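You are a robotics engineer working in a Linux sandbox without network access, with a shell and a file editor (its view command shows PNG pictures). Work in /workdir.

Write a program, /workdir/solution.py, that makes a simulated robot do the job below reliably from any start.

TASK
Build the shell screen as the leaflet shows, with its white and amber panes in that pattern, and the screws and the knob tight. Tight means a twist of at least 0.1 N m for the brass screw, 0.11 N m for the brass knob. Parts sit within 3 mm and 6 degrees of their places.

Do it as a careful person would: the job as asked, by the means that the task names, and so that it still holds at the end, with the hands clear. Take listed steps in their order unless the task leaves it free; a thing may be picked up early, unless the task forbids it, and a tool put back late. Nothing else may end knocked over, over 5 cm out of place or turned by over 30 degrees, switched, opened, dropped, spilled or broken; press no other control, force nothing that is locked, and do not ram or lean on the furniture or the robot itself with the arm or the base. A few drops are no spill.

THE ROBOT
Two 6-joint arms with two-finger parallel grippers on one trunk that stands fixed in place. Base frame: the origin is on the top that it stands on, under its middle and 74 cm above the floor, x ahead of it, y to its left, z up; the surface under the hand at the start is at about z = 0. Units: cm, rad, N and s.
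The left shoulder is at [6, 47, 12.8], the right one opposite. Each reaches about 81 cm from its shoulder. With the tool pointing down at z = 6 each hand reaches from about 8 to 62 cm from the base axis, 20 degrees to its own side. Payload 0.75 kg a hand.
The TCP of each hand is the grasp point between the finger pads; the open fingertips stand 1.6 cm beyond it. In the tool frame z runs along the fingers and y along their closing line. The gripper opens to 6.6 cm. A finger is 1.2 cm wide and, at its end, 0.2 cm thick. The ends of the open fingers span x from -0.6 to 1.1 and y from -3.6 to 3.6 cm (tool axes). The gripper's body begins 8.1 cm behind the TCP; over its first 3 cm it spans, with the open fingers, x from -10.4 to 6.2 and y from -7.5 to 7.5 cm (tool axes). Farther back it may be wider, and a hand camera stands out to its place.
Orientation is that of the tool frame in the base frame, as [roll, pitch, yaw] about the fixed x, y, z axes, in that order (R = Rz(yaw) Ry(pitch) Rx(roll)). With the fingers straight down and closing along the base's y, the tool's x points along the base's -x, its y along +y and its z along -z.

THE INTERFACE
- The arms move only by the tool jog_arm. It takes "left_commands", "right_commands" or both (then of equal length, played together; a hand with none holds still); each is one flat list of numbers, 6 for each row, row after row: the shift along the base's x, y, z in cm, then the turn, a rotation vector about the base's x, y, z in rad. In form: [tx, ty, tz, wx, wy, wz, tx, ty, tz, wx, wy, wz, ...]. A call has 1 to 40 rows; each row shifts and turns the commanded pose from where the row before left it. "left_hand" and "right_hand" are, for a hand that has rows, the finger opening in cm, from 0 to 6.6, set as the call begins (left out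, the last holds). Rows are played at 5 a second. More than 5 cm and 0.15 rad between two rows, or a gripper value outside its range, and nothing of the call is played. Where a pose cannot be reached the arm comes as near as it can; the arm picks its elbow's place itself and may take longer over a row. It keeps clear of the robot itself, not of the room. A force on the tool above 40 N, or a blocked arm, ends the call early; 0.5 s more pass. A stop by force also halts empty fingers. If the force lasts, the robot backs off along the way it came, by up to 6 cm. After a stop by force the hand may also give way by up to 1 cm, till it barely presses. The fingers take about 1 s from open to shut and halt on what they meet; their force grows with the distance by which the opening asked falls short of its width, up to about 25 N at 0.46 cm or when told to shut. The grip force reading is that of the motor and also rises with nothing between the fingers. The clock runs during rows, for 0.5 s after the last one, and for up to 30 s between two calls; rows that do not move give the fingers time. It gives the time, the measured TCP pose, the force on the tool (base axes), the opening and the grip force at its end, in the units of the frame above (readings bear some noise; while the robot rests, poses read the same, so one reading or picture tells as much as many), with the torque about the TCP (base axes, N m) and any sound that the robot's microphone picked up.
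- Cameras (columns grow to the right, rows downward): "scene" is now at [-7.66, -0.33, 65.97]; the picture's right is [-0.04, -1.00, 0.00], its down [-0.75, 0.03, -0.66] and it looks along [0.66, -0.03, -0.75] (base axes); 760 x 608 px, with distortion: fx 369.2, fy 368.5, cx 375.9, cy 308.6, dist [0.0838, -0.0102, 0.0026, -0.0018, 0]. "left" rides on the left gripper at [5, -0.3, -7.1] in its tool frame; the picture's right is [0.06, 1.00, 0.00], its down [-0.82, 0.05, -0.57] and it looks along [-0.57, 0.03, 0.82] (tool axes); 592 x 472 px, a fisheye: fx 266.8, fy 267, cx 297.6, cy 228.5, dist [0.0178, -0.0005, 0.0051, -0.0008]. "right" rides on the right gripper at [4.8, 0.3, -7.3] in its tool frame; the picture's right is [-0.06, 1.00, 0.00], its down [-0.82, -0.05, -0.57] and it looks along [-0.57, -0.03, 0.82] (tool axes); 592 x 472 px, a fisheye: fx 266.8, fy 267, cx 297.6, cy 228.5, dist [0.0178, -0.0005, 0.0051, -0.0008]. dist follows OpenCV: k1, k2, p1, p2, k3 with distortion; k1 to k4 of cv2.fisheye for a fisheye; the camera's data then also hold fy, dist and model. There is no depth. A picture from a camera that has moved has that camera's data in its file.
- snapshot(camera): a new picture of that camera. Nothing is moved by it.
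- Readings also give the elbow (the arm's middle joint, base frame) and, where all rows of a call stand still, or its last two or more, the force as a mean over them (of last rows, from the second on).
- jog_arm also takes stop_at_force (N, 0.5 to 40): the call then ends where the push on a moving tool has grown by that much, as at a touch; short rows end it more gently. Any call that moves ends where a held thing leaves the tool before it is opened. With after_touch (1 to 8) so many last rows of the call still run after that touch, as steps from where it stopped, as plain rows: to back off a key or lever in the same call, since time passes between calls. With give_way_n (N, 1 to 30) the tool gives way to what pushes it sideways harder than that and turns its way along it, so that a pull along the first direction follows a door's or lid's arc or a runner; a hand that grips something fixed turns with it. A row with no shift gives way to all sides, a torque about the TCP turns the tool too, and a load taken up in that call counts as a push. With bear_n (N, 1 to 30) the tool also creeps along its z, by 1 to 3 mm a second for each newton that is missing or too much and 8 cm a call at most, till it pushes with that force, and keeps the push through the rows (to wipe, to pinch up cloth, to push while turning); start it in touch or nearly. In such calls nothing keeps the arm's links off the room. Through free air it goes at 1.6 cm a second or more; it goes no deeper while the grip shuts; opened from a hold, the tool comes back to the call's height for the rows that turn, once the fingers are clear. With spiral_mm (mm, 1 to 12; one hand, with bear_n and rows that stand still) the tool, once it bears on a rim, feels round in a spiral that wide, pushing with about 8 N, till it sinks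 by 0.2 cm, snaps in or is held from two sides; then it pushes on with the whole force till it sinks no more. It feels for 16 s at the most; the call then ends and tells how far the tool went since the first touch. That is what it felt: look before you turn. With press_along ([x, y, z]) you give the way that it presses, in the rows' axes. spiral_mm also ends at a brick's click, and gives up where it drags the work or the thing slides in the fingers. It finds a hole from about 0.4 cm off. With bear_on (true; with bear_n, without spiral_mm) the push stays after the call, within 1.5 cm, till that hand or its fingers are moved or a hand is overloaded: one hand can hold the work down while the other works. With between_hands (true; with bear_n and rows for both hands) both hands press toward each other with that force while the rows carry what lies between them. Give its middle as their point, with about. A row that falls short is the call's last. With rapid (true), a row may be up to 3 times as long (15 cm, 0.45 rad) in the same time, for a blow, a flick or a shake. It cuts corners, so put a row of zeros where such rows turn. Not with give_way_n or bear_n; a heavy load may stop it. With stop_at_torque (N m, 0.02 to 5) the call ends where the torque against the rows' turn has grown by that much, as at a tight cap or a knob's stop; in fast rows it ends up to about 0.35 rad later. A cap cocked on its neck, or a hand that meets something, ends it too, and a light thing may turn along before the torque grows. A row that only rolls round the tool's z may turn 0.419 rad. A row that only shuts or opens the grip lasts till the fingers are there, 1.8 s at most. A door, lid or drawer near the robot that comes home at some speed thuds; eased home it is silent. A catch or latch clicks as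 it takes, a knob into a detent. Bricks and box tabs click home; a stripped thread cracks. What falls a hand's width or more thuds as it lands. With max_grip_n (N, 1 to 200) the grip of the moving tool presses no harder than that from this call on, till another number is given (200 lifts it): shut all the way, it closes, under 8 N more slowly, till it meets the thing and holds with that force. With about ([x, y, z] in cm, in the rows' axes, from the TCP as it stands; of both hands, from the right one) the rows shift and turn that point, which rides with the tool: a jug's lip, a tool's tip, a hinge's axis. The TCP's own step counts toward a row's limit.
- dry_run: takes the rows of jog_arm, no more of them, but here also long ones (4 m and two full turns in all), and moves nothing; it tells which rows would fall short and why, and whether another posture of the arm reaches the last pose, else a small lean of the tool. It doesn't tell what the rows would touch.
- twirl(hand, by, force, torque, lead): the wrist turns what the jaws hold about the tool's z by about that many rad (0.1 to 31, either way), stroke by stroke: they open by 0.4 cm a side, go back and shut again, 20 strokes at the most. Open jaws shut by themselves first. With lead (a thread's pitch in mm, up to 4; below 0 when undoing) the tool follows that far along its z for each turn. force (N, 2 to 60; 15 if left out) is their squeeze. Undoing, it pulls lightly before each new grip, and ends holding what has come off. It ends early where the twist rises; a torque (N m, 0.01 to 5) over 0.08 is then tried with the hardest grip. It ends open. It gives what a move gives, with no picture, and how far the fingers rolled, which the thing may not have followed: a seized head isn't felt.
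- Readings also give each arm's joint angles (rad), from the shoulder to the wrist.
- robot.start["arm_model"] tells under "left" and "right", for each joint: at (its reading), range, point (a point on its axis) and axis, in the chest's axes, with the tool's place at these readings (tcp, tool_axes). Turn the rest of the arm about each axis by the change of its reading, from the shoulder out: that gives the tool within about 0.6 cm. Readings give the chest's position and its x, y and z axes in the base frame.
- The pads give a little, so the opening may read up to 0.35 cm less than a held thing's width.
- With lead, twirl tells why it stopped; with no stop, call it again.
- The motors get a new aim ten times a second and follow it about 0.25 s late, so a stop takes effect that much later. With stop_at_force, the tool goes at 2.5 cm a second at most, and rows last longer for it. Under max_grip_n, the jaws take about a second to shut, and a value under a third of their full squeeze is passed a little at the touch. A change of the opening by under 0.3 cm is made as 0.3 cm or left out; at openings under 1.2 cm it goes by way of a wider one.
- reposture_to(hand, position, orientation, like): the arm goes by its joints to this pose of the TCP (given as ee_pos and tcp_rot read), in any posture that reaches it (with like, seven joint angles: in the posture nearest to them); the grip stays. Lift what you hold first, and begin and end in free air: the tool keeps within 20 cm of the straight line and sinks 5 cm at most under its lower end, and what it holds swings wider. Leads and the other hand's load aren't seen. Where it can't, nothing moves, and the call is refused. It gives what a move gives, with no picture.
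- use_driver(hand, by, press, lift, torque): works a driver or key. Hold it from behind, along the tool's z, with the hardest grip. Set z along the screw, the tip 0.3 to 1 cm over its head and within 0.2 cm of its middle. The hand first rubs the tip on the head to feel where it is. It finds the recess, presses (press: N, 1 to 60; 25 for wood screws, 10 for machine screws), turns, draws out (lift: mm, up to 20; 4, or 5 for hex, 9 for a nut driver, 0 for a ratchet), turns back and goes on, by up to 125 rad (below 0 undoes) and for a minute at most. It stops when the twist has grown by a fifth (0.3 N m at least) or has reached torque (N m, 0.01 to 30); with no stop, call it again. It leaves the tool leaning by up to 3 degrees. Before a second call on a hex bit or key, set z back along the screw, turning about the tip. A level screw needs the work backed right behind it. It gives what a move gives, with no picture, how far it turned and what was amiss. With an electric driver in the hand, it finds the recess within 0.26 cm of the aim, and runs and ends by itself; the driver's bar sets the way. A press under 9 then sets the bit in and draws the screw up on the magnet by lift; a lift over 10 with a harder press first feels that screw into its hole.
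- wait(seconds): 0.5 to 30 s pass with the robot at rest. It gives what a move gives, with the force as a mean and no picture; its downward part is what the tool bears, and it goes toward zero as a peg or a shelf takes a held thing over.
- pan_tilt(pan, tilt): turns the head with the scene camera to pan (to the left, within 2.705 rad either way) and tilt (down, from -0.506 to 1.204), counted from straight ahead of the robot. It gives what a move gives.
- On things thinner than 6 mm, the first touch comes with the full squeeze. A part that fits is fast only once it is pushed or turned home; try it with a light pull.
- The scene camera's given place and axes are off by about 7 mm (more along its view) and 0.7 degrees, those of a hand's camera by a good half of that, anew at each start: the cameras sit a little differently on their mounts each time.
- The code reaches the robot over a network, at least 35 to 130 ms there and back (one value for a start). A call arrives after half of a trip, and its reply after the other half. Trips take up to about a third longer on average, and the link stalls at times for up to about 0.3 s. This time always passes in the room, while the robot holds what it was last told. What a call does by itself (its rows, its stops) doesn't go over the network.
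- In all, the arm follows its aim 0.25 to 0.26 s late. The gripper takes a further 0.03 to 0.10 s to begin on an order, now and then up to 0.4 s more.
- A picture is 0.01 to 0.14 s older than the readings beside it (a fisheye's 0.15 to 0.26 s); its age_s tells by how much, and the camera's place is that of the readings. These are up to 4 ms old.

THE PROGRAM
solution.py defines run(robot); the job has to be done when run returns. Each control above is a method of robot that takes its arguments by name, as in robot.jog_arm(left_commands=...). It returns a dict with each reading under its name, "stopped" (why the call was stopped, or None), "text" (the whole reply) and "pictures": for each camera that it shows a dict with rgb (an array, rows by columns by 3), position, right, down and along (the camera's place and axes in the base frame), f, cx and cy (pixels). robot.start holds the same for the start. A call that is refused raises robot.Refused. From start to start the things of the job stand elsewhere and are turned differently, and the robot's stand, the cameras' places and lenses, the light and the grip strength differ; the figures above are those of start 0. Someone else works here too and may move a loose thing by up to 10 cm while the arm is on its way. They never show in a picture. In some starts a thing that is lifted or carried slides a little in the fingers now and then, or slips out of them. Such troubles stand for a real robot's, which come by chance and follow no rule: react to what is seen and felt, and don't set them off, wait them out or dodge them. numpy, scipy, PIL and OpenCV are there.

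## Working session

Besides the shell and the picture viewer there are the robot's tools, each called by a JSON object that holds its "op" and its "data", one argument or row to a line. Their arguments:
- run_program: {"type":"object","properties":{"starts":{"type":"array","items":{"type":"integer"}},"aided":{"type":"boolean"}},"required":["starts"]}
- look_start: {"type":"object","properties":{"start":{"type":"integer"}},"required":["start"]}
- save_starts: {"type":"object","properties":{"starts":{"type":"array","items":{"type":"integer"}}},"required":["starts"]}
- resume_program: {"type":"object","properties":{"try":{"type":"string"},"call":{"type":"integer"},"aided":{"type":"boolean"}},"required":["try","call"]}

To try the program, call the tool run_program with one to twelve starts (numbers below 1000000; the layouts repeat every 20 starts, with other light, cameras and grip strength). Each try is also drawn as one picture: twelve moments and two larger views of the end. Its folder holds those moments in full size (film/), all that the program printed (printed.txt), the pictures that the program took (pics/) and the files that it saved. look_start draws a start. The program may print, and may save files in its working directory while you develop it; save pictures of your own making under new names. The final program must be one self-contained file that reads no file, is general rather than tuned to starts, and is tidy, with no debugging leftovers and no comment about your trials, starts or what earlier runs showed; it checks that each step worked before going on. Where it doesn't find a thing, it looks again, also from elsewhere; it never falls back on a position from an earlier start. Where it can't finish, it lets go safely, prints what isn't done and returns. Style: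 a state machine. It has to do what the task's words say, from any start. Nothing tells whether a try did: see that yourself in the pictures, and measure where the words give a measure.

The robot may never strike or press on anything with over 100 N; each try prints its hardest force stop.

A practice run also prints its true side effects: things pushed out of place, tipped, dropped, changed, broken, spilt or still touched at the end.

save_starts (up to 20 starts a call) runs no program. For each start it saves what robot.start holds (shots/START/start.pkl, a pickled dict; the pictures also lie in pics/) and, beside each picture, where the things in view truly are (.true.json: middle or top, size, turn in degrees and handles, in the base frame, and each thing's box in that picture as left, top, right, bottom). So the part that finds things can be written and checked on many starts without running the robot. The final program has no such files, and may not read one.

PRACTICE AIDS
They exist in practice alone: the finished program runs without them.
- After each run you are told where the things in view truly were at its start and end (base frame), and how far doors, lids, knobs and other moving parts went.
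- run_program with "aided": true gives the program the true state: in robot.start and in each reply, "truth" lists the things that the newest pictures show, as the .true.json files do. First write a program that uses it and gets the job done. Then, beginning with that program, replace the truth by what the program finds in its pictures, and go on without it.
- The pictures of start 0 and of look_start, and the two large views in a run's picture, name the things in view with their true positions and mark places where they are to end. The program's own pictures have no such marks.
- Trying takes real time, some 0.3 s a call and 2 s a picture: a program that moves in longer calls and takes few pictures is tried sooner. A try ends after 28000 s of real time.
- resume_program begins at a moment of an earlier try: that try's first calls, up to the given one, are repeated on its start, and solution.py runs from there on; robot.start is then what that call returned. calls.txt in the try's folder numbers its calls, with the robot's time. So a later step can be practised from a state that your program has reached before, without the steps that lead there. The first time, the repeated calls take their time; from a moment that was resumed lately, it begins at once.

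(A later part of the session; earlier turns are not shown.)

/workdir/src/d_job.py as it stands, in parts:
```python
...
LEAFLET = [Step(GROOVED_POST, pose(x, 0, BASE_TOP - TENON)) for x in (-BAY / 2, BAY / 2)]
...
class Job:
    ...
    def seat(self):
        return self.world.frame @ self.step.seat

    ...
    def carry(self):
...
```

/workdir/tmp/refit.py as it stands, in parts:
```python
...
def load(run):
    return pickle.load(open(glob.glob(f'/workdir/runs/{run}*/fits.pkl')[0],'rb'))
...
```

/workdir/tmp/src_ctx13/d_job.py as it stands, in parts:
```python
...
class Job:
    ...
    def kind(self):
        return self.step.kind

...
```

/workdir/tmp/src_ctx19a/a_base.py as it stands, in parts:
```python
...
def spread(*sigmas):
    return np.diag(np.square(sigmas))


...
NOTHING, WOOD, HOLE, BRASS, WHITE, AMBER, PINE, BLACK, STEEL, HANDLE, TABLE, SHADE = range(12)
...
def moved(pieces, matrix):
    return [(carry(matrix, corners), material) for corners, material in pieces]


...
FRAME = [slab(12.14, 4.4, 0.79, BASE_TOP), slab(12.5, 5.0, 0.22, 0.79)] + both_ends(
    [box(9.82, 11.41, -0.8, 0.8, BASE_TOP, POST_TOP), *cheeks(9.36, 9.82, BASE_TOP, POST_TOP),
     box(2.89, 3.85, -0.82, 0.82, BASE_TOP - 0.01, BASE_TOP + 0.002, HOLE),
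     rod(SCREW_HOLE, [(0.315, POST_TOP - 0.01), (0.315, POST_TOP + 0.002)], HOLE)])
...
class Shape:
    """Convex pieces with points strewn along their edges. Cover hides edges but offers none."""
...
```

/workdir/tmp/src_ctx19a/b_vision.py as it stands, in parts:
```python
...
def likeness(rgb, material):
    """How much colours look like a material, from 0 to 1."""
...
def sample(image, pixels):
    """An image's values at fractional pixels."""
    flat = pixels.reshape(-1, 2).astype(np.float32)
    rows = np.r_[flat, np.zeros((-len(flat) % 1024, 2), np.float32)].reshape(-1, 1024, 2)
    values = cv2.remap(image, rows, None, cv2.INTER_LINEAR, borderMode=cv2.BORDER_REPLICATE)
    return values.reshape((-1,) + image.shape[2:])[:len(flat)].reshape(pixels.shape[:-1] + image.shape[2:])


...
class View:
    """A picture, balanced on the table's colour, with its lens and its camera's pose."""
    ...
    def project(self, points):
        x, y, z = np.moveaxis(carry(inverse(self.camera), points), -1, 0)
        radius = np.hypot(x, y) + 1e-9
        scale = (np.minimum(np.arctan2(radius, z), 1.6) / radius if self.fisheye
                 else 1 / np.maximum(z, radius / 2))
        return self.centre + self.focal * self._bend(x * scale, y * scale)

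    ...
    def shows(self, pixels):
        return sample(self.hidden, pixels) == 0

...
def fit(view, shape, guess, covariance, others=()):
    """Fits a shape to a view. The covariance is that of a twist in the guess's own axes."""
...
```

```bash
cd /workdir; sed -n 606,656p runs/062_start47/printed.txt | cut -c1-210; cat tmp/fv.py | head -30; python3 tmp/fv.py 062_start47 383 385 387
```

```text
== #368 t=766 INSERT step 9 white pane frame (22.79,2.94,-0.00|0.1,-0.0,14.9)
   #369 left -> (23.15,3.02,23.20|0.4,-0.3,15.2) err [-0.07 -0.05 -0.32|-0.2 0.0 -0.3] F [1.7, -1.3, -1.2] w 0.1 
   #374 fit 33 score 0.86 at (22.79,2.92,0.00|0.1,-0.0,15.0) moved [-0.00 -0.02 0.00|0.0 -0.0 0.0] sd [0.03 0.01 0.02|0.0 0.1 0.1]
   #375 fit 33 score 0.83 at (22.79,2.93,-0.00|0.1,-0.1,14.9) moved [0.01 0.02 -0.00|0.0 -0.0 -0.1] sd [0.01 0.02 0.02|0.1 0.1 0.1]
   #374 fit 1 score 1.00 at (22.73,3.01,17.43|-0.3,0.2,15.0) moved [-0.00 0.01 0.06|-0.0 0.0 0.0] sd [0.03 0.03 0.09|0.2 0.3 0.2]
   #375 fit 1 score 0.65 at (22.73,3.00,17.37|-0.4,0.2,15.0) moved [-0.00 -0.01 -0.06|-0.0 -0.0 0.0] sd [0.02 0.04 0.03|0.3 0.3 0.3]
   #375 find_held held (-0.42,-0.04,-5.90|-0.4,0.3,-0.2) 
   #375 sight_both foot -0.01 0.11 0.57 rot [-0.43  0.23  0.11] held [ 0.42 -0.04  5.9 ] 
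   #375 aim [0 0] calls 7 foot -0.01 0.11 0.57 rot [-0.43  0.23  0.11] held [ 0.42 -0.04  5.9 ] 
   #376 dip 1.27 (23.26,2.88,22.01|1.3,0.0,15.2) F [2.0, -5.7, 2.9]
   #377 fit 33 score 0.86 at (22.74,2.90,0.00|0.1,-0.0,14.9) moved [-0.02 -0.00 0.01|0.0 -0.0 -0.0] sd [0.03 0.01 0.02|0.0 0.1 0.1]
   #378 fit 33 score 0.84 at (22.75,2.92,0.01|0.1,0.0,14.9) moved [0.01 0.02 0.01|0.0 0.0 -0.0] sd [0.01 0.02 0.02|0.1 0.1 0.1]
   #377 fit 1 score 1.00 at (22.83,2.87,16.19|0.9,0.3,15.0) moved [0.00 0.01 0.06|-0.0 -0.0 -0.0] sd [0.04 0.03 0.09|0.2 0.4 0.1]
   #378 fit 1 score 0.84 at (22.81,2.85,16.14|0.9,0.4,15.0) moved [-0.03 -0.01 -0.05|-0.0 0.0 0.0] sd [0.03 0.04 0.03|0.3 0.3 0.3]
   #378 find_held held (-0.45,-0.05,-5.89|-0.4,0.3,-0.2) 
   #378 sight_both foot 0.04 -0.04 -0.66 rot [0.8  0.38 0.13] held [ 0.45 -0.05  5.89] 
   #379 left -> (23.15,2.99,15.84|0.5,-0.4,15.1) err [0.01 -0.11 0.58|-1.1 -0.3 -0.2] F [1.5, -2.8, 6.8] w 0.1 T
   #380 grip (1.75,) w 1.71 force 0.0
   #381 left -> (23.13,2.90,21.00|-0.6,-0.3,15.0) err [-0.02 0.05 -0.32|0.3 -0.0 -0.0] F [-3.1, 8.9, -6.3] w 1.71 
== #381 t=787 CHECK step 9 white pane frame (22.75,2.90,-0.00|0.1,-0.0,14.9)
   #382 left -> (22.00,31.00,26.00|0.0,-0.0,-34.4) err [0.02 -0.04 -0.06|-0.1 -0.2 0.1] F [-0.8, -1.7, -0.4] w 1.71 
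   #383 fit 33 score 0.75 at (22.75,2.90,-0.02|0.0,-0.1,14.9) moved [0.00 0.00 -0.02|-0.0 -0.0 -0.0] sd [0.01 0.02 0.02|0.1 0.1 0.1]
   #383 fit 1 score 0.50 at (22.73,2.90,10.52|0.1,-0.0,14.9) moved [-0.00 -0.00 -0.03|0.0 -0.0 -0.0] sd [0.10 0.05 0.04|0.5 0.8 0.6]
   #384 right -> (30.70,-11.55,22.53|-0.0,-37.3,104.9) err [-0.07 -0.04 -0.12|-0.2 -0.3 0.1] F [-1.7, -1.7, -2.6] w 6.58 
   #385 fit 33 score 0.80 at (22.72,2.93,0.02|0.1,-0.0,14.9) moved [-0.01 0.02 0.03|0.0 -0.0 0.0] sd [0.01 0.02 0.02|0.1 0.1 0.1]
   #385 fit 1 score 0.47 at (22.72,2.89,10.53|0.0,-0.1,14.9) moved [-0.00 -0.00 -0.02|-0.0 -0.1 0.0] sd [0.10 0.05 0.04|0.6 0.8 0.6]
   #386 right -> (22.96,-13.61,22.53|-0.0,-37.3,104.9) err [0.07 0.07 0.27|0.6 -0.5 0.1] F [1.7, 2.1, 1.2] w 6.58 
   #387 fit 33 score 0.78 at (22.78,2.91,-0.05|-0.0,-0.0,14.9) moved [0.06 -0.02 -0.04|-0.1 -0.0 -0.0] sd [0.01 0.02 0.02|0.1 0.1 0.1]
   #387 fit 1 score 0.51 at (22.77,2.94,10.52|0.1,0.1,14.8) moved [-0.00 -0.00 -0.03|0.0 0.1 -0.0] sd [0.10 0.05 0.04|0.5 0.8 0.6]
CHECK: the white pane is not in its seat
== #387 t=796 RECOVER step 9 white pane frame (22.77,2.96,-0.00|0.1,-0.0,14.9)
   #388 grip (3.21,) w 3.22 force 0.0
   #389 grip (6.6,) w 6.58 force 0.1
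   #390 right -> (22.00,-31.00,26.00|0.0,-0.0,34.4) err [-0.12 -0.05 -0.24|0.8 0.4 -0.5] F [-2.0, -1.9, -4.9] w 6.58 
== #391 t=806 SEARCH step 9 white pane frame (22.77,2.92,0.00|0.0,-0.0,14.8)
   #393 right -> (34.86,-4.48,23.00|-0.0,-0.0,63.7) err [0.08 0.04 -0.04|-0.3 -0.1 -0.1] F [8.3, 11.0, 6.2] w 6.58 
   #395 right -> (28.14,-2.27,23.00|-0.0,-0.0,63.7) err [0.00 0.14 0.01|-0.0 -0.2 0.0] F [-2.5, -6.2, -5.5] w 6.58 
   #397 right -> (22.31,1.73,23.00|-0.0,-0.0,63.7) err [-0.01 -0.02 -0.13|-0.3 -0.1 -0.0] F [-0.3, -1.5, -2.3] w 6.58 
   #394 fit 1 score 0.26 at (29.50,3.68,7.12|72.5,-53.3,-154.6) moved [0.02 -0.01 0.03|-0.9 0.2 0.2] sd [0.21 0.21 0.10|2.5 1.7 3.2]
   #396 fit 1 score 0.23 at (29.46,3.62,7.10|73.2,-52.3,-153.4) moved [0.02 -0.05 -0.05|1.8 1.0 -0.8] sd [0.21 0.17 0.06|1.6 1.5 2.4]
   #398 fit 1 score 0.32 at (29.44,3.81,7.05|73.4,-52.8,-154.1) moved [-0.08 -0.03 0.17|-0.4 -0.6 0.4] sd [0.21 0.17 0.06|1.1 1.0 2.4]
   #394 fit 1 score 0.60 at (30.01,4.70,3.53|6.8,-2.9,16.7) moved [-0.00 0.03 0.03|-0.3 -0.1 0.1] sd [0.29 0.19 0.23|1.3 3.4 3.9]
   #396 fit 1 score 0.64 at (30.01,4.60,3.58|7.0,-1.1,16.5) moved [-0.03 -0.08 0.06|0.2 1.8 -0.3] sd [0.23 0.09 0.27|0.7 2.4 1.5]
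   #398 fit 1 score 0.20 at (30.02,4.64,3.47|6.8,-1.6,16.3) moved [0.02 0.03 -0.11|-0.1 -0.5 -0.2] sd [0.23 0.10 0.27|0.7 2.2 1.4]
== #398 t=816 DRAG step 9 white pane frame (22.77,2.92,0.00|0.0,-0.0,14.8)
   #399 right -> (31.16,-0.12,14.54|29.8,-0.0,14.8) err [0.26 0.09 0.25|0.3 -0.2 0.0] F [2.4, 2.7, 1.5] w 0.0 
   #400 right -> (30.40,2.79,11.54|29.8,-0.0,14.8) err [-0.09 0.03 0.06|-0.0 -0.2 0.2] F [1.7, 3.1, -1.2] w 0.0 
   #402 bear_down (30.40,2.79,11.54|29.8,-0.0,14.8) .. (31.73,-2.29,11.74|0.0,-0.0,14.8) at (31.74,-1.78,7.20|2.4,-1.1,16.4) w 0.0 F [2.1, 4.4, 16.2]
   #403 right -> (31.74,-1.78,11.20|2.4,-1.1,16.4) err [-0.26 -0.78 -2.38|-3.1 1.2 -0.3] F [-0.7, -2.2, -1.6] w 0.0 
DRAG: the white pane lay where the hand has no room
== #403 t=838 RECOVER step 9 white pane frame (22.77,2.92,0.00|0.0,-0.0,14.8)
"""fv.py RUN n1 n2 ... [-z zoom] [-c cols] [--raw] [--crop x0,y0,x1,y1 (rotated coords)] : pictures with fits"""
import sys,pickle,glob,cv2,numpy as np,argparse
p=argparse.ArgumentParser();p.add_argument('run');p.add_argument('n',type=int,nargs='+');p.add_argument('-z',type=float,default=1);p.add_argument('-c',type=int,default=3);p.add_argument('--raw',action='store_true');p.add_argument('--both',action='store_true');p.add_argument('--crop');p.add_argument('-g',type=float,default=1);a=p.parse_args()
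pics,log=pickle.load(open(glob.glob(f'/workdir/runs/{a.run}*/fits.pkl')[0],'rb'))
out=[]
for n in a.n:
  for raw in ((1,0) if a.both else (a.raw,)):
    q=pics[n]; im=cv2.imdecode(q["rgb"],1).copy(); h,w=im.shape[:2]; fish=q['model']=='fisheye'
    im=(255*(im/255.)**(1/a.g)).astype(np.uint8)
    if fish: im=im[::-1,::-1]
    x0,y0,x1,y1=map(int,a.crop.split(',')) if a.crop else (0,0,w,h)
    im=cv2.resize(np.ascontiguousarray(im[y0:y1,x0:x1]),None,fx=a.z,fy=a.z,interpolation=cv2.INTER_CUBIC)
    if not raw:
      for g,f,s in q['marks']:
        for pts,c in ((f,(0,255,0) if s>.5 else (255,0,255)),):
            if fish: pts=[w-1,h-1]-pts
            for x,y in ((pts-[x0,y0]+.5)*a.z-.5).round().astype(int): cv2.circle(im,(int(x),int(y)),1 if a.z>2.5 else 0,c,-1)
    cv2.putText(im,str(n),(3,14),0,.5,(0,255,255),1); out.append(im)
H=max(i.shape[0] for i in out);W=max(i.shape[1] for i in out);c=min(a.c,len(out))
M=np.zeros((H*((len(out)+c-1)//c),W*c,3),np.uint8)
for i,im in enumerate(out): M[i//c*H:i//c*H+im.shape[0],i%c*W:i%c*W+im.shape[1]]=im
cv2.imwrite('/workdir/tmp/a.png',M[...,::-1])
```

```bash
cd /workdir; cat > tmp/chk.py <<'E'
import glob,re
for f in sorted(glob.glob('runs/04[0]*/printed.txt')+glob.glob('runs/05[1]*/printed.txt')+glob.glob('runs/062*/printed.txt')):
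    L=open(f).read().split('\n'); st=None; out={}
    for l in L:
        if l.startswith('=='): st=l.split()
        elif st and st[3]=='CHECK' and ' fit ' in l:
            p=l.split()
            if not (p[2].isdigit() and int(p[2])>8): out.setdefault(int(st[5]),[]).append(p[4])
    print(f.split('/')[1], ' '.join(f"{k}:{'/'.join(v)}" for k,v in out.items()))
E
python3 tmp/chk.py
```

```text
040_start22 0:0.82/0.97 1:0.95 2:0.66 3:0.85 4:0.72 5:0.89 6:0.84 7:0.89 8:0.87 9:0.56
040_start24 0:0.85/0.99 1:0.91 2:0.70 3:0.89 4:0.80 5:0.90 6:0.74 7:0.90 8:0.87 9:0.70 10:0.87 11:0.89 12:0.82 13:0.86 17:1.00
040_start26 0:0.87/0.93 1:0.95 2:0.84 3:0.89 4:0.91 5:0.80 6:0.69 7:0.80 8:0.82 9:0.92 10:0.81 11:0.87 12:0.92 13:0.80 17:1.00
040_start30 0:0.81/0.93 1:0.94 2:0.72 3:0.83 4:0.85 5:0.89 6:0.84 7:0.87 8:0.92 9:0.87 10:0.89 11:0.92 12:0.91 13:0.94 17:1.00
040_start31 0:0.85/0.98 1:0.90 2:0.75 3:0.87 4:0.83 5:0.88 6:0.74 7:0.81 8:0.92 9:0.80 10:0.86 11:0.90 12:0.89 13:0.88 17:1.00
040_start32 0:0.85/0.99 1:0.91 2:0.88 3:0.89 4:0.89 5:0.81 6:0.68 7:0.81 8:0.82 9:0.94 10:0.76 11:0.84 12:0.93 13:0.80 17:1.00
051_start33 0:0.81/0.93 1:0.95 2:0.71 3:0.70 4:0.52/0.57 5:0.81 6:0.60 7:0.79 8:0.84 9:0.49/0.49/0.61 10:0.69 11:0.88 12:0.64 13:0.62 17:0.95
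051_start34 0:0.88/0.86 1:0.97 2:0.91 3:0.86 4:0.85 5:0.82 6:0.73 7:0.85 8:0.91 9:0.90 10:0.89 11:0.89 12:0.97 13:0.97 17:1.00
051_start35 
051_start36 0:0.82/0.95 1:0.86 2:0.73 3:0.72 4:0.82 5:0.75 6:0.64 7:0.67 8:0.79
051_start37 0:0.87/0.95 1:0.91 2:0.77 3:0.83 4:0.79 5:0.83 6:0.73 7:0.86 8:0.93 9:0.81 10:0.90 11:0.87 12:0.72 13:1.00 17:1.00
051_start38 0:0.87/0.12/0.89/0.07/0.90/0.16/0.85/0.95
062_start39 0:0.85/0.97 1:0.94 2:0.84 3:0.87 4:0.89 5:0.77 6:0.68 7:0.68 8:0.92 9:0.89 10:0.81 11:0.93 12:0.92 13:0.63 17:1.00
062_start40 0:0.84/0.94 1:0.95 2:0.72 3:0.82 4:0.81 5:0.90 6:0.85 7:0.95 8:0.83 9:0.68 10:0.90 11:0.94 12:0.89 13:0.96 17:1.00
062_start41 0:0.85/0.94 1:0.90 2:0.68 3:0.82 4:0.82 5:0.84 6:0.75 7:0.92 8:0.79 9:0.61 10:0.79 11:0.89 12:0.88 13:0.83 17:1.00
062_start43 0:0.84/0.99 1:0.97 2:0.81 3:0.86 4:0.89 5:0.86 6:0.86 7:0.91 8:0.92 9:0.87 10:0.75 11:0.93 12:0.91 13:0.61 17:1.00
062_start45 0:0.84/0.93 1:0.94 2:0.79 3:0.88 4:0.66 5:0.67 6:0.71 7:0.65 8:0.91 9:0.88 10:0.88 11:0.91 12:0.89 13:0.84 17:0.97
062_start47 0:0.81/0.98 1:0.86 2:0.70 3:0.75 4:0.58 5:0.87 6:0.77 7:0.81 8:0.83 9:0.50/0.47/0.51
```

```bash
cd /workdir; python3 tmp/fv.py 062_start47 383 385 387 --both -c 2 -z 1.3
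```

```text
(no output)
```

View /workdir/tmp/a.png

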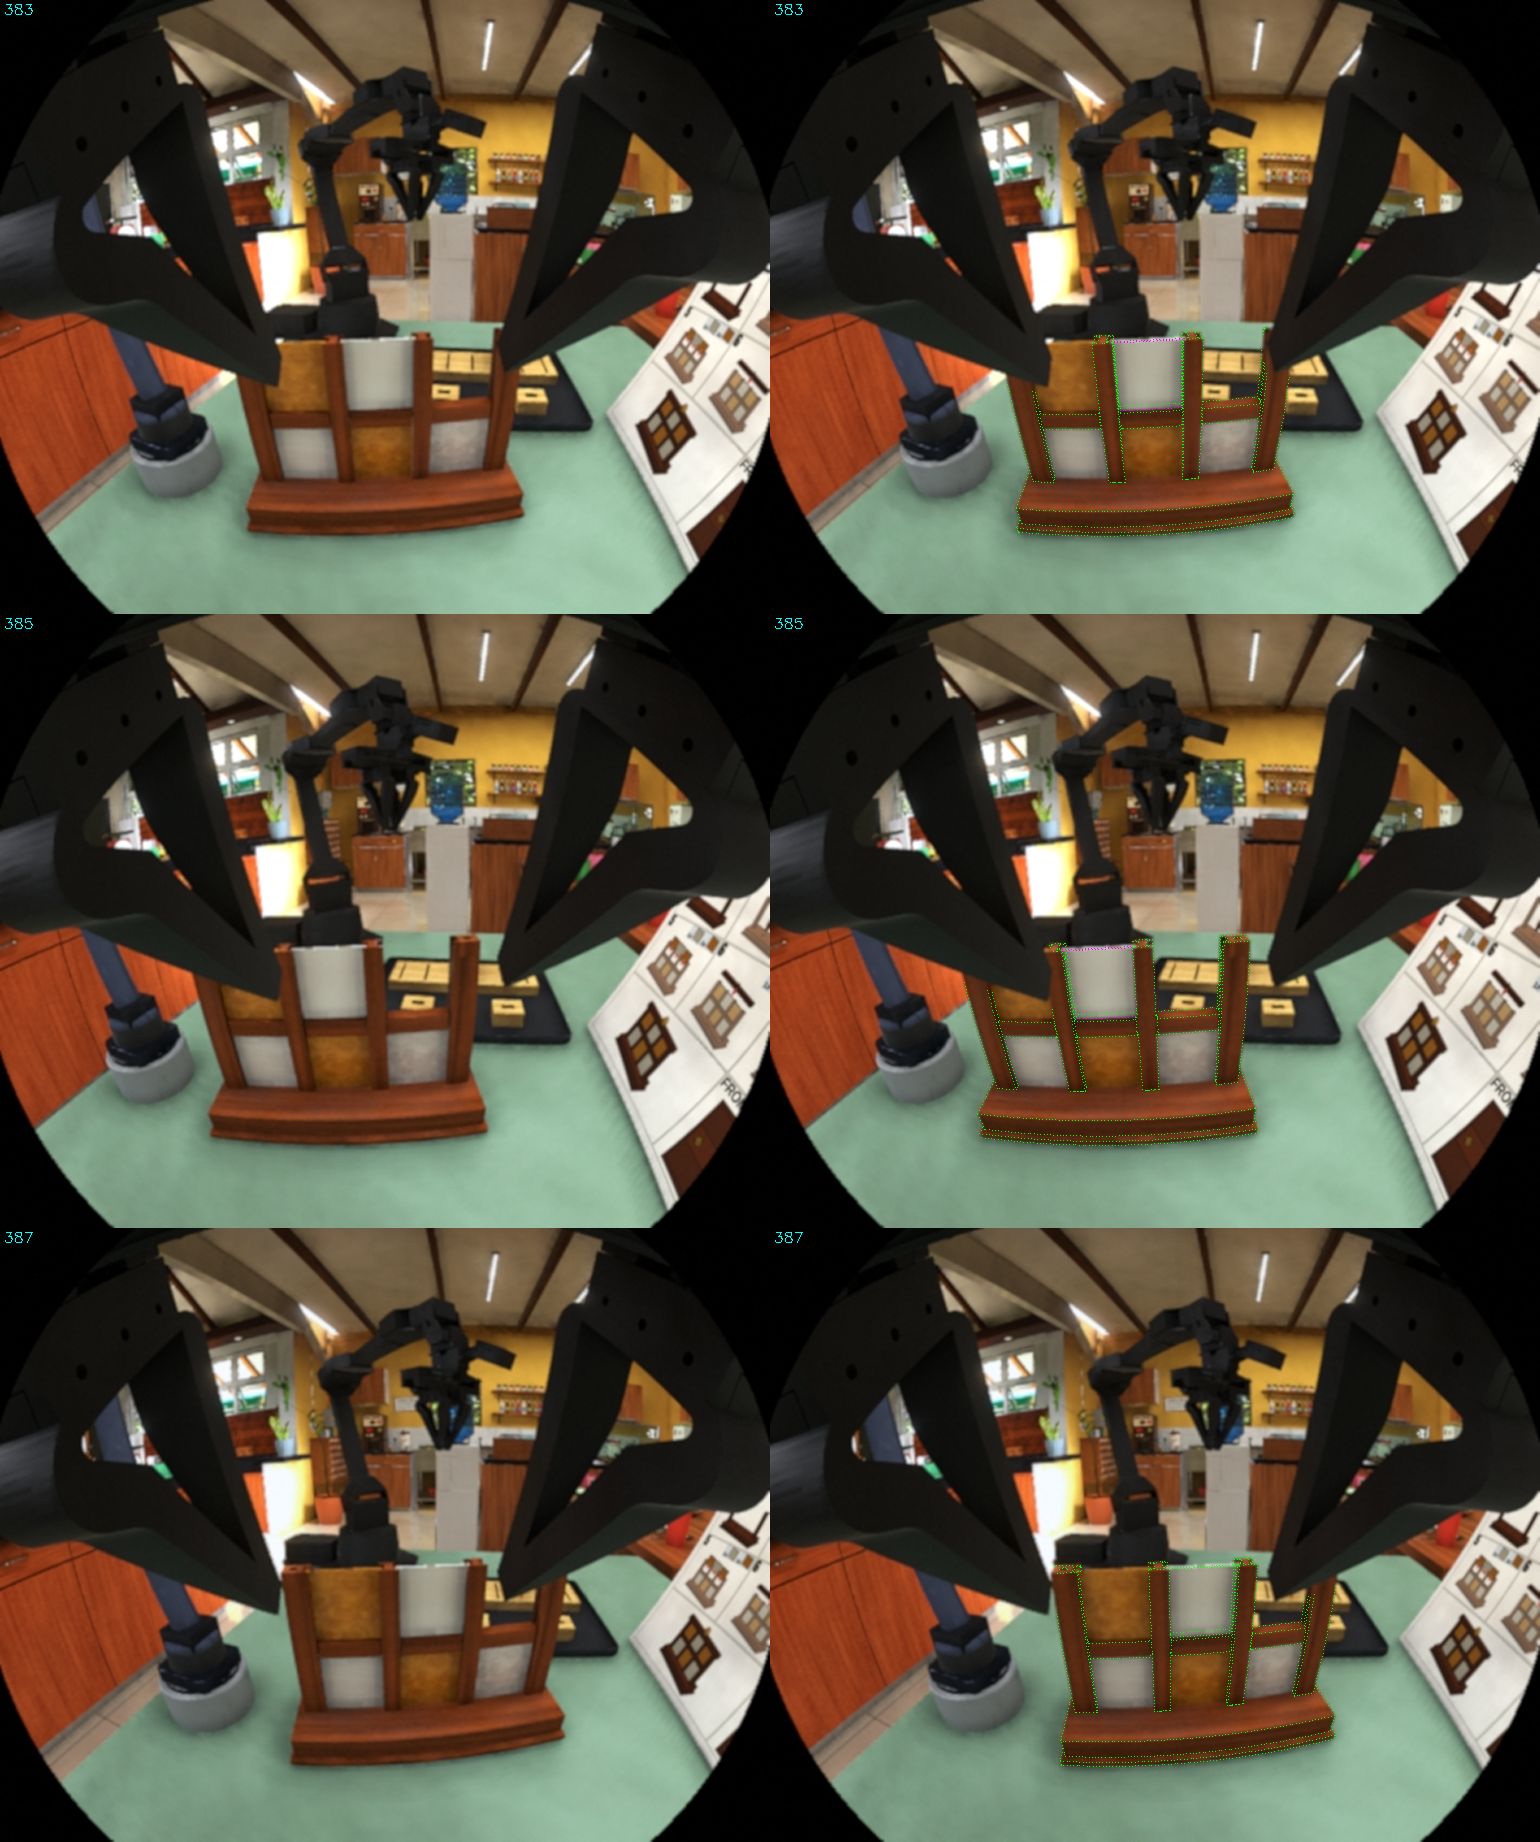

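```bash
cd /workdir; cat > tmp/face.py <<'E'
import glob,re,pickle,sys,numpy as np,cv2
src='\n'.join(open('src/'+f).read() for f in ['a_base.py','b_vision.py','c_arm.py','d_job.py']); exec(src)
np.set_printoptions(precision=2,suppress=True,linewidth=200)
cases=[]
for d in sorted(glob.glob('runs/040*')+glob.glob('runs/051*')+glob.glob('runs/062*')+glob.glob('runs/052*')+glob.glob('runs/053*')):
    try: pics,log=pickle.load(open(d+'/fits.pkl','rb'))
    except Exception as e: print(d,e); continue
    st=None; want={}
    for l in open(d+'/printed.txt'):
        if l.startswith('=='): st=l.split()
        elif st and st[3]=='CHECK' and ' fit ' in l and int(st[5])<12: want[int(l.split()[0][1:])]=int(st[5])
    for n,k in want.items():
        e=[x for x in log if x['n']==n]
        if not e or not e[-1]['others']: continue
        e=e[-1]; q=pics[n]
        cases.append(dict(run=d[5:],n=n,k=k,q={a:b for a,b in q.items() if a!='marks'},camera=e['camera'],hidden=e['hidden'],frame=e['others'][0][2],pose=e['pose'],score=e['score']))
pickle.dump(cases,open('tmp/check_cases.pkl','wb')); print(len(cases))
E
python3 tmp/face.py
cat > tmp/face2.py <<'E'
import pickle,numpy as np,cv2
exec('\n'.join(open('src/'+f).read() for f in ['a_base.py','b_vision.py','c_arm.py','d_job.py']))
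np.set_printoptions(precision=2,suppress=True,linewidth=200)
def mk(c):
    v=View(dict(c['q'],rgb=cv2.imdecode(c['q']['rgb'],1)),c['camera']); v.hidden=np.unpackbits(c['hidden'])[:v.hidden.size].reshape(v.hidden.shape); return v
def fill(v,kind,place):
    corners,material=kind.pieces[0]; lo,hi=corners.min(0),corners.max(0)
    pts=np.array(list(itertools.product(np.linspace(-.6,.6,7)*hi[0],[0],lo[2]+np.linspace(.25,.8,7)*(hi-lo)[2])))
    px=v.project(carry(place,pts)); ok=v.shows(px); rgb=sample(v.rgb,px)
    return (likeness(rgb,material)[ok].mean() if ok.any() else 0), np.median(rgb,0)
if __name__=='__main__':
  R={}
  for c in pickle.load(open('tmp/check_cases.pkl','rb')):
    v=mk(c); k=c['k']; s=LEAFLET[k]
    f,rgb=fill(v,s.kind,c['frame']@s.seat); R.setdefault((s.kind.name,'pos'),[]).append((f,c['score'],c['run'],c['n'],k,rgb))
    for j in range(k+1,12):
        s=LEAFLET[j]
        if abs(s.seat[2,3]-LEAFLET[k].seat[2,3])<8:
            f,rgb=fill(v,s.kind,c['frame']@s.seat); R.setdefault((s.kind.name,'neg'),[]).append((f,0,c['run'],c['n'],j,rgb))
  for key,l in sorted(R.items()):
    l.sort(key=lambda x:x[0],reverse=key[1]=='neg'); print(key,len(l),'median %.2f'%np.median([x[0] for x in l]))
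    for x in l[:7]: print('    %.2f score %.2f'%x[:2],*x[2:])
E
python3 tmp/face2.py
```

```text
213
('amber pane', 'neg') 316 median 0.04
    0.53 score 0.00 053_start3 468 10 [80.52 49.61 18.1 ]
    0.47 score 0.00 040_start30 316 10 [96.07 63.65 24.41]
    0.42 score 0.00 051_start34 278 10 [100.16  63.3   24.97]
    0.42 score 0.00 051_start34 307 10 [88.01 55.62 22.47]
    0.41 score 0.00 051_start36 292 10 [120.76  80.07  32.07]
    0.39 score 0.00 053_start9 599 10 [108.08  69.55  33.09]
    0.38 score 0.00 051_start37 296 10 [98.95 92.16 63.52]
('amber pane', 'pos') 48 median 0.85
    0.67 score 0.82 062_start41 192 3 [119.71  66.31  27.23]
    0.68 score 0.87 040_start31 183 3 [130.43  71.94  26.62]
    0.68 score 0.83 051_start37 179 3 [127.87  71.24  26.85]
    0.70 score 0.82 062_start40 193 3 [119.79  67.7   26.69]
    0.70 score 0.85 040_start22 184 3 [123.62  68.51  25.81]
    0.70 score 0.83 040_start30 174 3 [120.65  70.83  28.46]
    0.72 score 0.89 040_start24 188 3 [125.36  73.51  29.88]
('cross bar', 'neg') 353 median 0.00
    0.91 score 0.00 040_start24 289 7 [57.69 27.15 14.64]
    0.89 score 0.00 053_start9 599 7 [61.1  30.81 16.05]
    0.83 score 0.00 051_start33 281 6 [53.03 26.02 14.1 ]
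    0.74 score 0.00 040_start31 285 7 [76.22 38.58 24.17]
    0.74 score 0.00 040_start31 257 6 [57.78 29.06 17.21]
    0.65 score 0.00 051_start33 309 7 [163.69 107.22  85.8 ]
    0.60 score 0.00 040_start24 257 6 [46.74 21.84 12.21]
('cross bar', 'pos') 52 median 0.98
    0.97 score 0.67 051_start36 334 7 [99.52 47.39 22.77]
    0.97 score 0.68 062_start39 316 7 [107.37  49.07  21.53]
    0.97 score 0.65 053_start7 375 5 [94.42 43.29 19.32]
    0.97 score 0.71 062_start45 333 6 [83.28 39.79 18.29]
    0.98 score 0.81 062_start47 313 7 [76.96 35.95 16.8 ]
    0.98 score 0.68 062_start39 285 6 [83.34 38.6  17.15]
    0.98 score 0.81 040_start31 326 7 [76.12 35.18 14.88]
('post', 'neg') 23 median 0.07
    0.20 score 0.00 051_start37 83 1 [97.63 87.92 50.76]
    0.19 score 0.00 053_start3 188 1 [121.29 100.71 102.55]
    0.19 score 0.00 051_start33 81 1 [124.    93.    51.49]
    0.17 score 0.00 062_start45 116 1 [83.86 54.3  40.66]
    0.14 score 0.00 053_start9 147 1 [160.02 156.36 129.95]
    0.13 score 0.00 040_start32 80 1 [42.57 41.46 41.96]
    0.13 score 0.00 062_start43 79 1 [107.81  84.28  43.69]
('post', 'pos') 42 median 0.98
    0.24 score 0.07 051_start38 73 0 [158.29 190.93 159.02]
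    0.28 score 0.12 051_start38 71 0 [151.65 183.72 152.37]
    0.39 score 0.16 051_start38 75 0 [104.73  69.99  41.6 ]
    0.96 score 0.94 040_start30 110 1 [78.09 37.43 17.21]
    0.97 score 0.95 062_start40 123 1 [79.01 37.84 16.12]
    0.97 score 0.95 053_start3 243 1 [80.98 39.04 18.13]
    0.97 score 0.93 040_start30 75 0 [90.65 43.97 20.46]
('top rail', 'neg') 100 median 0.40
    0.71 score 0.00 062_start40 269 11 [73.47 37.66 19.93]
    0.68 score 0.00 040_start22 284 11 [71.45 38.46 15.03]
    0.68 score 0.00 062_start40 300 11 [69.85 38.27 15.86]
    0.64 score 0.00 040_start30 345 11 [37.85 29.31 14.78]
    0.64 score 0.00 040_start32 280 11 [80.82 44.86 21.34]
    0.64 score 0.00 051_start34 249 11 [76.65 40.91 18.21]
    0.63 score 0.00 040_start31 285 11 [82.61 44.43 22.56]
('top rail', 'pos') 13 median 0.97
    0.92 score 0.91 062_start45 555 11 [107.62  49.61  23.17]
    0.92 score 0.93 062_start39 492 11 [124.42  54.17  24.57]
    0.93 score 0.87 040_start26 453 11 [107.7   48.58  22.18]
    0.96 score 0.84 040_start32 516 11 [101.74  45.83  19.62]
    0.96 score 0.88 051_start33 535 11 [99.68 45.94 18.63]
    0.97 score 0.90 040_start31 491 11 [100.08  44.64  19.68]
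    0.97 score 0.89 051_start34 464 11 [105.3   47.44  20.82]
('white pane', 'neg') 248 median 0.06
    0.83 score 0.00 062_start45 180 9 [185.65 177.98 163.38]
    0.78 score 0.00 051_start36 143 9 [191.22 185.81 167.57]
    0.77 score 0.00 062_start39 149 9 [199.55 184.9  169.14]
    0.75 score 0.00 062_start41 162 9 [200.4  187.25 171.35]
    0.73 score 0.00 040_start31 151 9 [176.81 161.49 149.4 ]
    0.73 score 0.00 062_start43 147 9 [190.51 181.03 162.72]
    0.73 score 0.00 040_start24 155 9 [170.27 158.94 148.05]
('white pane', 'pos') 58 median 0.96
    0.87 score 0.85 040_start30 209 4 [132.66 118.28  99.88]
    0.88 score 0.72 040_start30 142 2 [133.03 117.96 101.12]
    0.89 score 0.81 062_start40 228 4 [139.45 120.65 104.05]
    0.90 score 0.72 062_start40 162 2 [136.3  120.64 104.76]
    0.90 score 0.81 062_start43 147 2 [142.22 131.52 109.37]
    0.90 score 0.87 062_start43 404 9 [155.36 153.11 128.71]
    0.91 score 0.68 062_start41 162 2 [139.05 125.25 107.51]
```

```bash
cd /workdir; cat > tmp/face3.py <<'E'
import sys; sys.argv=['x']; __name__='m'
exec(open('tmp/face2.py').read())
def screen(done):
    built=[p for s in LEAFLET[:done] for p in moved(s.kind.pieces,s.seat)]
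    return Shape(FRAME+[p for p in built if p[1]==WOOD],[p for p in built if p[1]!=WOOD])
S={k:screen(k) for k in range(13)}
NEXT={0:[1],2:[3,4],3:[4],5:[6,7],6:[7],8:[9,10],9:[10],10:[11]}
R={}
for c in pickle.load(open('tmp/check_cases.pkl','rb')):
    v=mk(c); k=c['k']; s=LEAFLET[k]
    f=fill(v,s.kind,c['frame']@s.seat)[0]
    R.setdefault((s.kind.name,'pos'),[]).append(((f+c['score'])/2,f,c['score'],c['run'],c['n'],k))
    for j in NEXT.get(k,[]):
        s=LEAFLET[j]; seat=c['frame']@s.seat
        found=fit(v,Shape(s.kind.pieces),seat,spread(0.1, 0.05, 0.4, 0.01, 0.02, 0.01),[(S[k+1],c['frame'])])
        f=fill(v,s.kind,seat)[0]
        R.setdefault((s.kind.name,'neg'),[]).append(((f+found.score)/2,f,found.score,c['run'],c['n'],j))
for key,l in sorted(R.items()):
    l.sort(key=lambda x:x[0],reverse=key[1]=='neg'); print(key,len(l),'median %.2f'%np.median([x[0] for x in l]), 'max edge %.2f'%max(x[2] for x in l))
    for x in l[:4]: print('    %.2f fill %.2f score %.2f'%x[:3],*x[3:])
E
time python3 tmp/face3.py
```

```text
('amber pane', 'neg') 54 median 0.18 max edge 0.81
    0.49 fill 0.17 score 0.81 062_start43 365 10
    0.43 fill 0.11 score 0.75 040_start24 357 10
    0.39 fill 0.24 score 0.55 062_start39 372 10
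    0.38 fill 0.13 score 0.62 062_start40 386 10
('amber pane', 'pos') 48 median 0.85 max edge 0.93
    0.74 fill 0.77 score 0.70 051_start33 189 3
    0.74 fill 0.67 score 0.82 062_start41 192 3
    0.75 fill 0.75 score 0.75 062_start47 182 3
    0.76 fill 0.68 score 0.83 051_start37 179 3
('cross bar', 'neg') 53 median 0.22 max edge 0.62
    0.72 fill 0.89 score 0.55 053_start9 599 7
    0.68 fill 0.91 score 0.45 040_start24 289 7
    0.67 fill 0.83 score 0.50 051_start33 281 6
    0.64 fill 0.74 score 0.54 040_start31 285 7
('cross bar', 'pos') 52 median 0.90 max edge 0.95
    0.79 fill 0.98 score 0.60 051_start33 309 6
    0.81 fill 0.98 score 0.64 051_start36 292 6
    0.81 fill 0.97 score 0.65 053_start7 375 5
    0.81 fill 0.98 score 0.65 062_start45 366 7
('post', 'neg') 23 median 0.11 max edge 0.19
    0.19 fill 0.19 score 0.19 053_start3 188 1
    0.19 fill 0.20 score 0.17 051_start37 83 1
    0.18 fill 0.17 score 0.18 062_start45 116 1
    0.16 fill 0.13 score 0.19 040_start32 80 1
('post', 'pos') 42 median 0.96 max edge 0.99
    0.15 fill 0.24 score 0.07 051_start38 73 0
    0.20 fill 0.28 score 0.12 051_start38 71 0
    0.28 fill 0.39 score 0.16 051_start38 75 0
    0.92 fill 0.98 score 0.86 051_start34 82 0
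('top rail', 'neg') 13 median 0.09 max edge 0.24
    0.15 fill 0.05 score 0.24 040_start31 433 11
    0.13 fill 0.06 score 0.21 040_start26 413 11
    0.12 fill 0.06 score 0.18 040_start32 475 11
    0.11 fill 0.04 score 0.18 051_start37 447 11
('top rail', 'pos') 13 median 0.93 max edge 0.94
    0.90 fill 0.96 score 0.84 040_start32 516 11
    0.90 fill 0.93 score 0.87 040_start26 453 11
    0.91 fill 0.92 score 0.91 062_start45 555 11
    0.92 fill 0.96 score 0.88 051_start33 535 11
('white pane', 'neg') 54 median 0.12 max edge 0.46
    0.24 fill 0.02 score 0.46 053_start7 285 4
    0.19 fill 0.03 score 0.36 062_start43 177 4
    0.19 fill 0.04 score 0.34 053_start9 480 4
    0.18 fill 0.03 score 0.34 040_start30 174 4
('white pane', 'pos') 58 median 0.85 max edge 0.94
    0.72 fill 0.97 score 0.47 062_start47 385 9
    0.72 fill 0.96 score 0.49 051_start33 436 9
    0.73 fill 0.96 score 0.49 051_start33 438 9
    0.74 fill 0.97 score 0.50 062_start47 383 9
real	0m14.686s
user	0m13.875s
sys	0m0.789s
```

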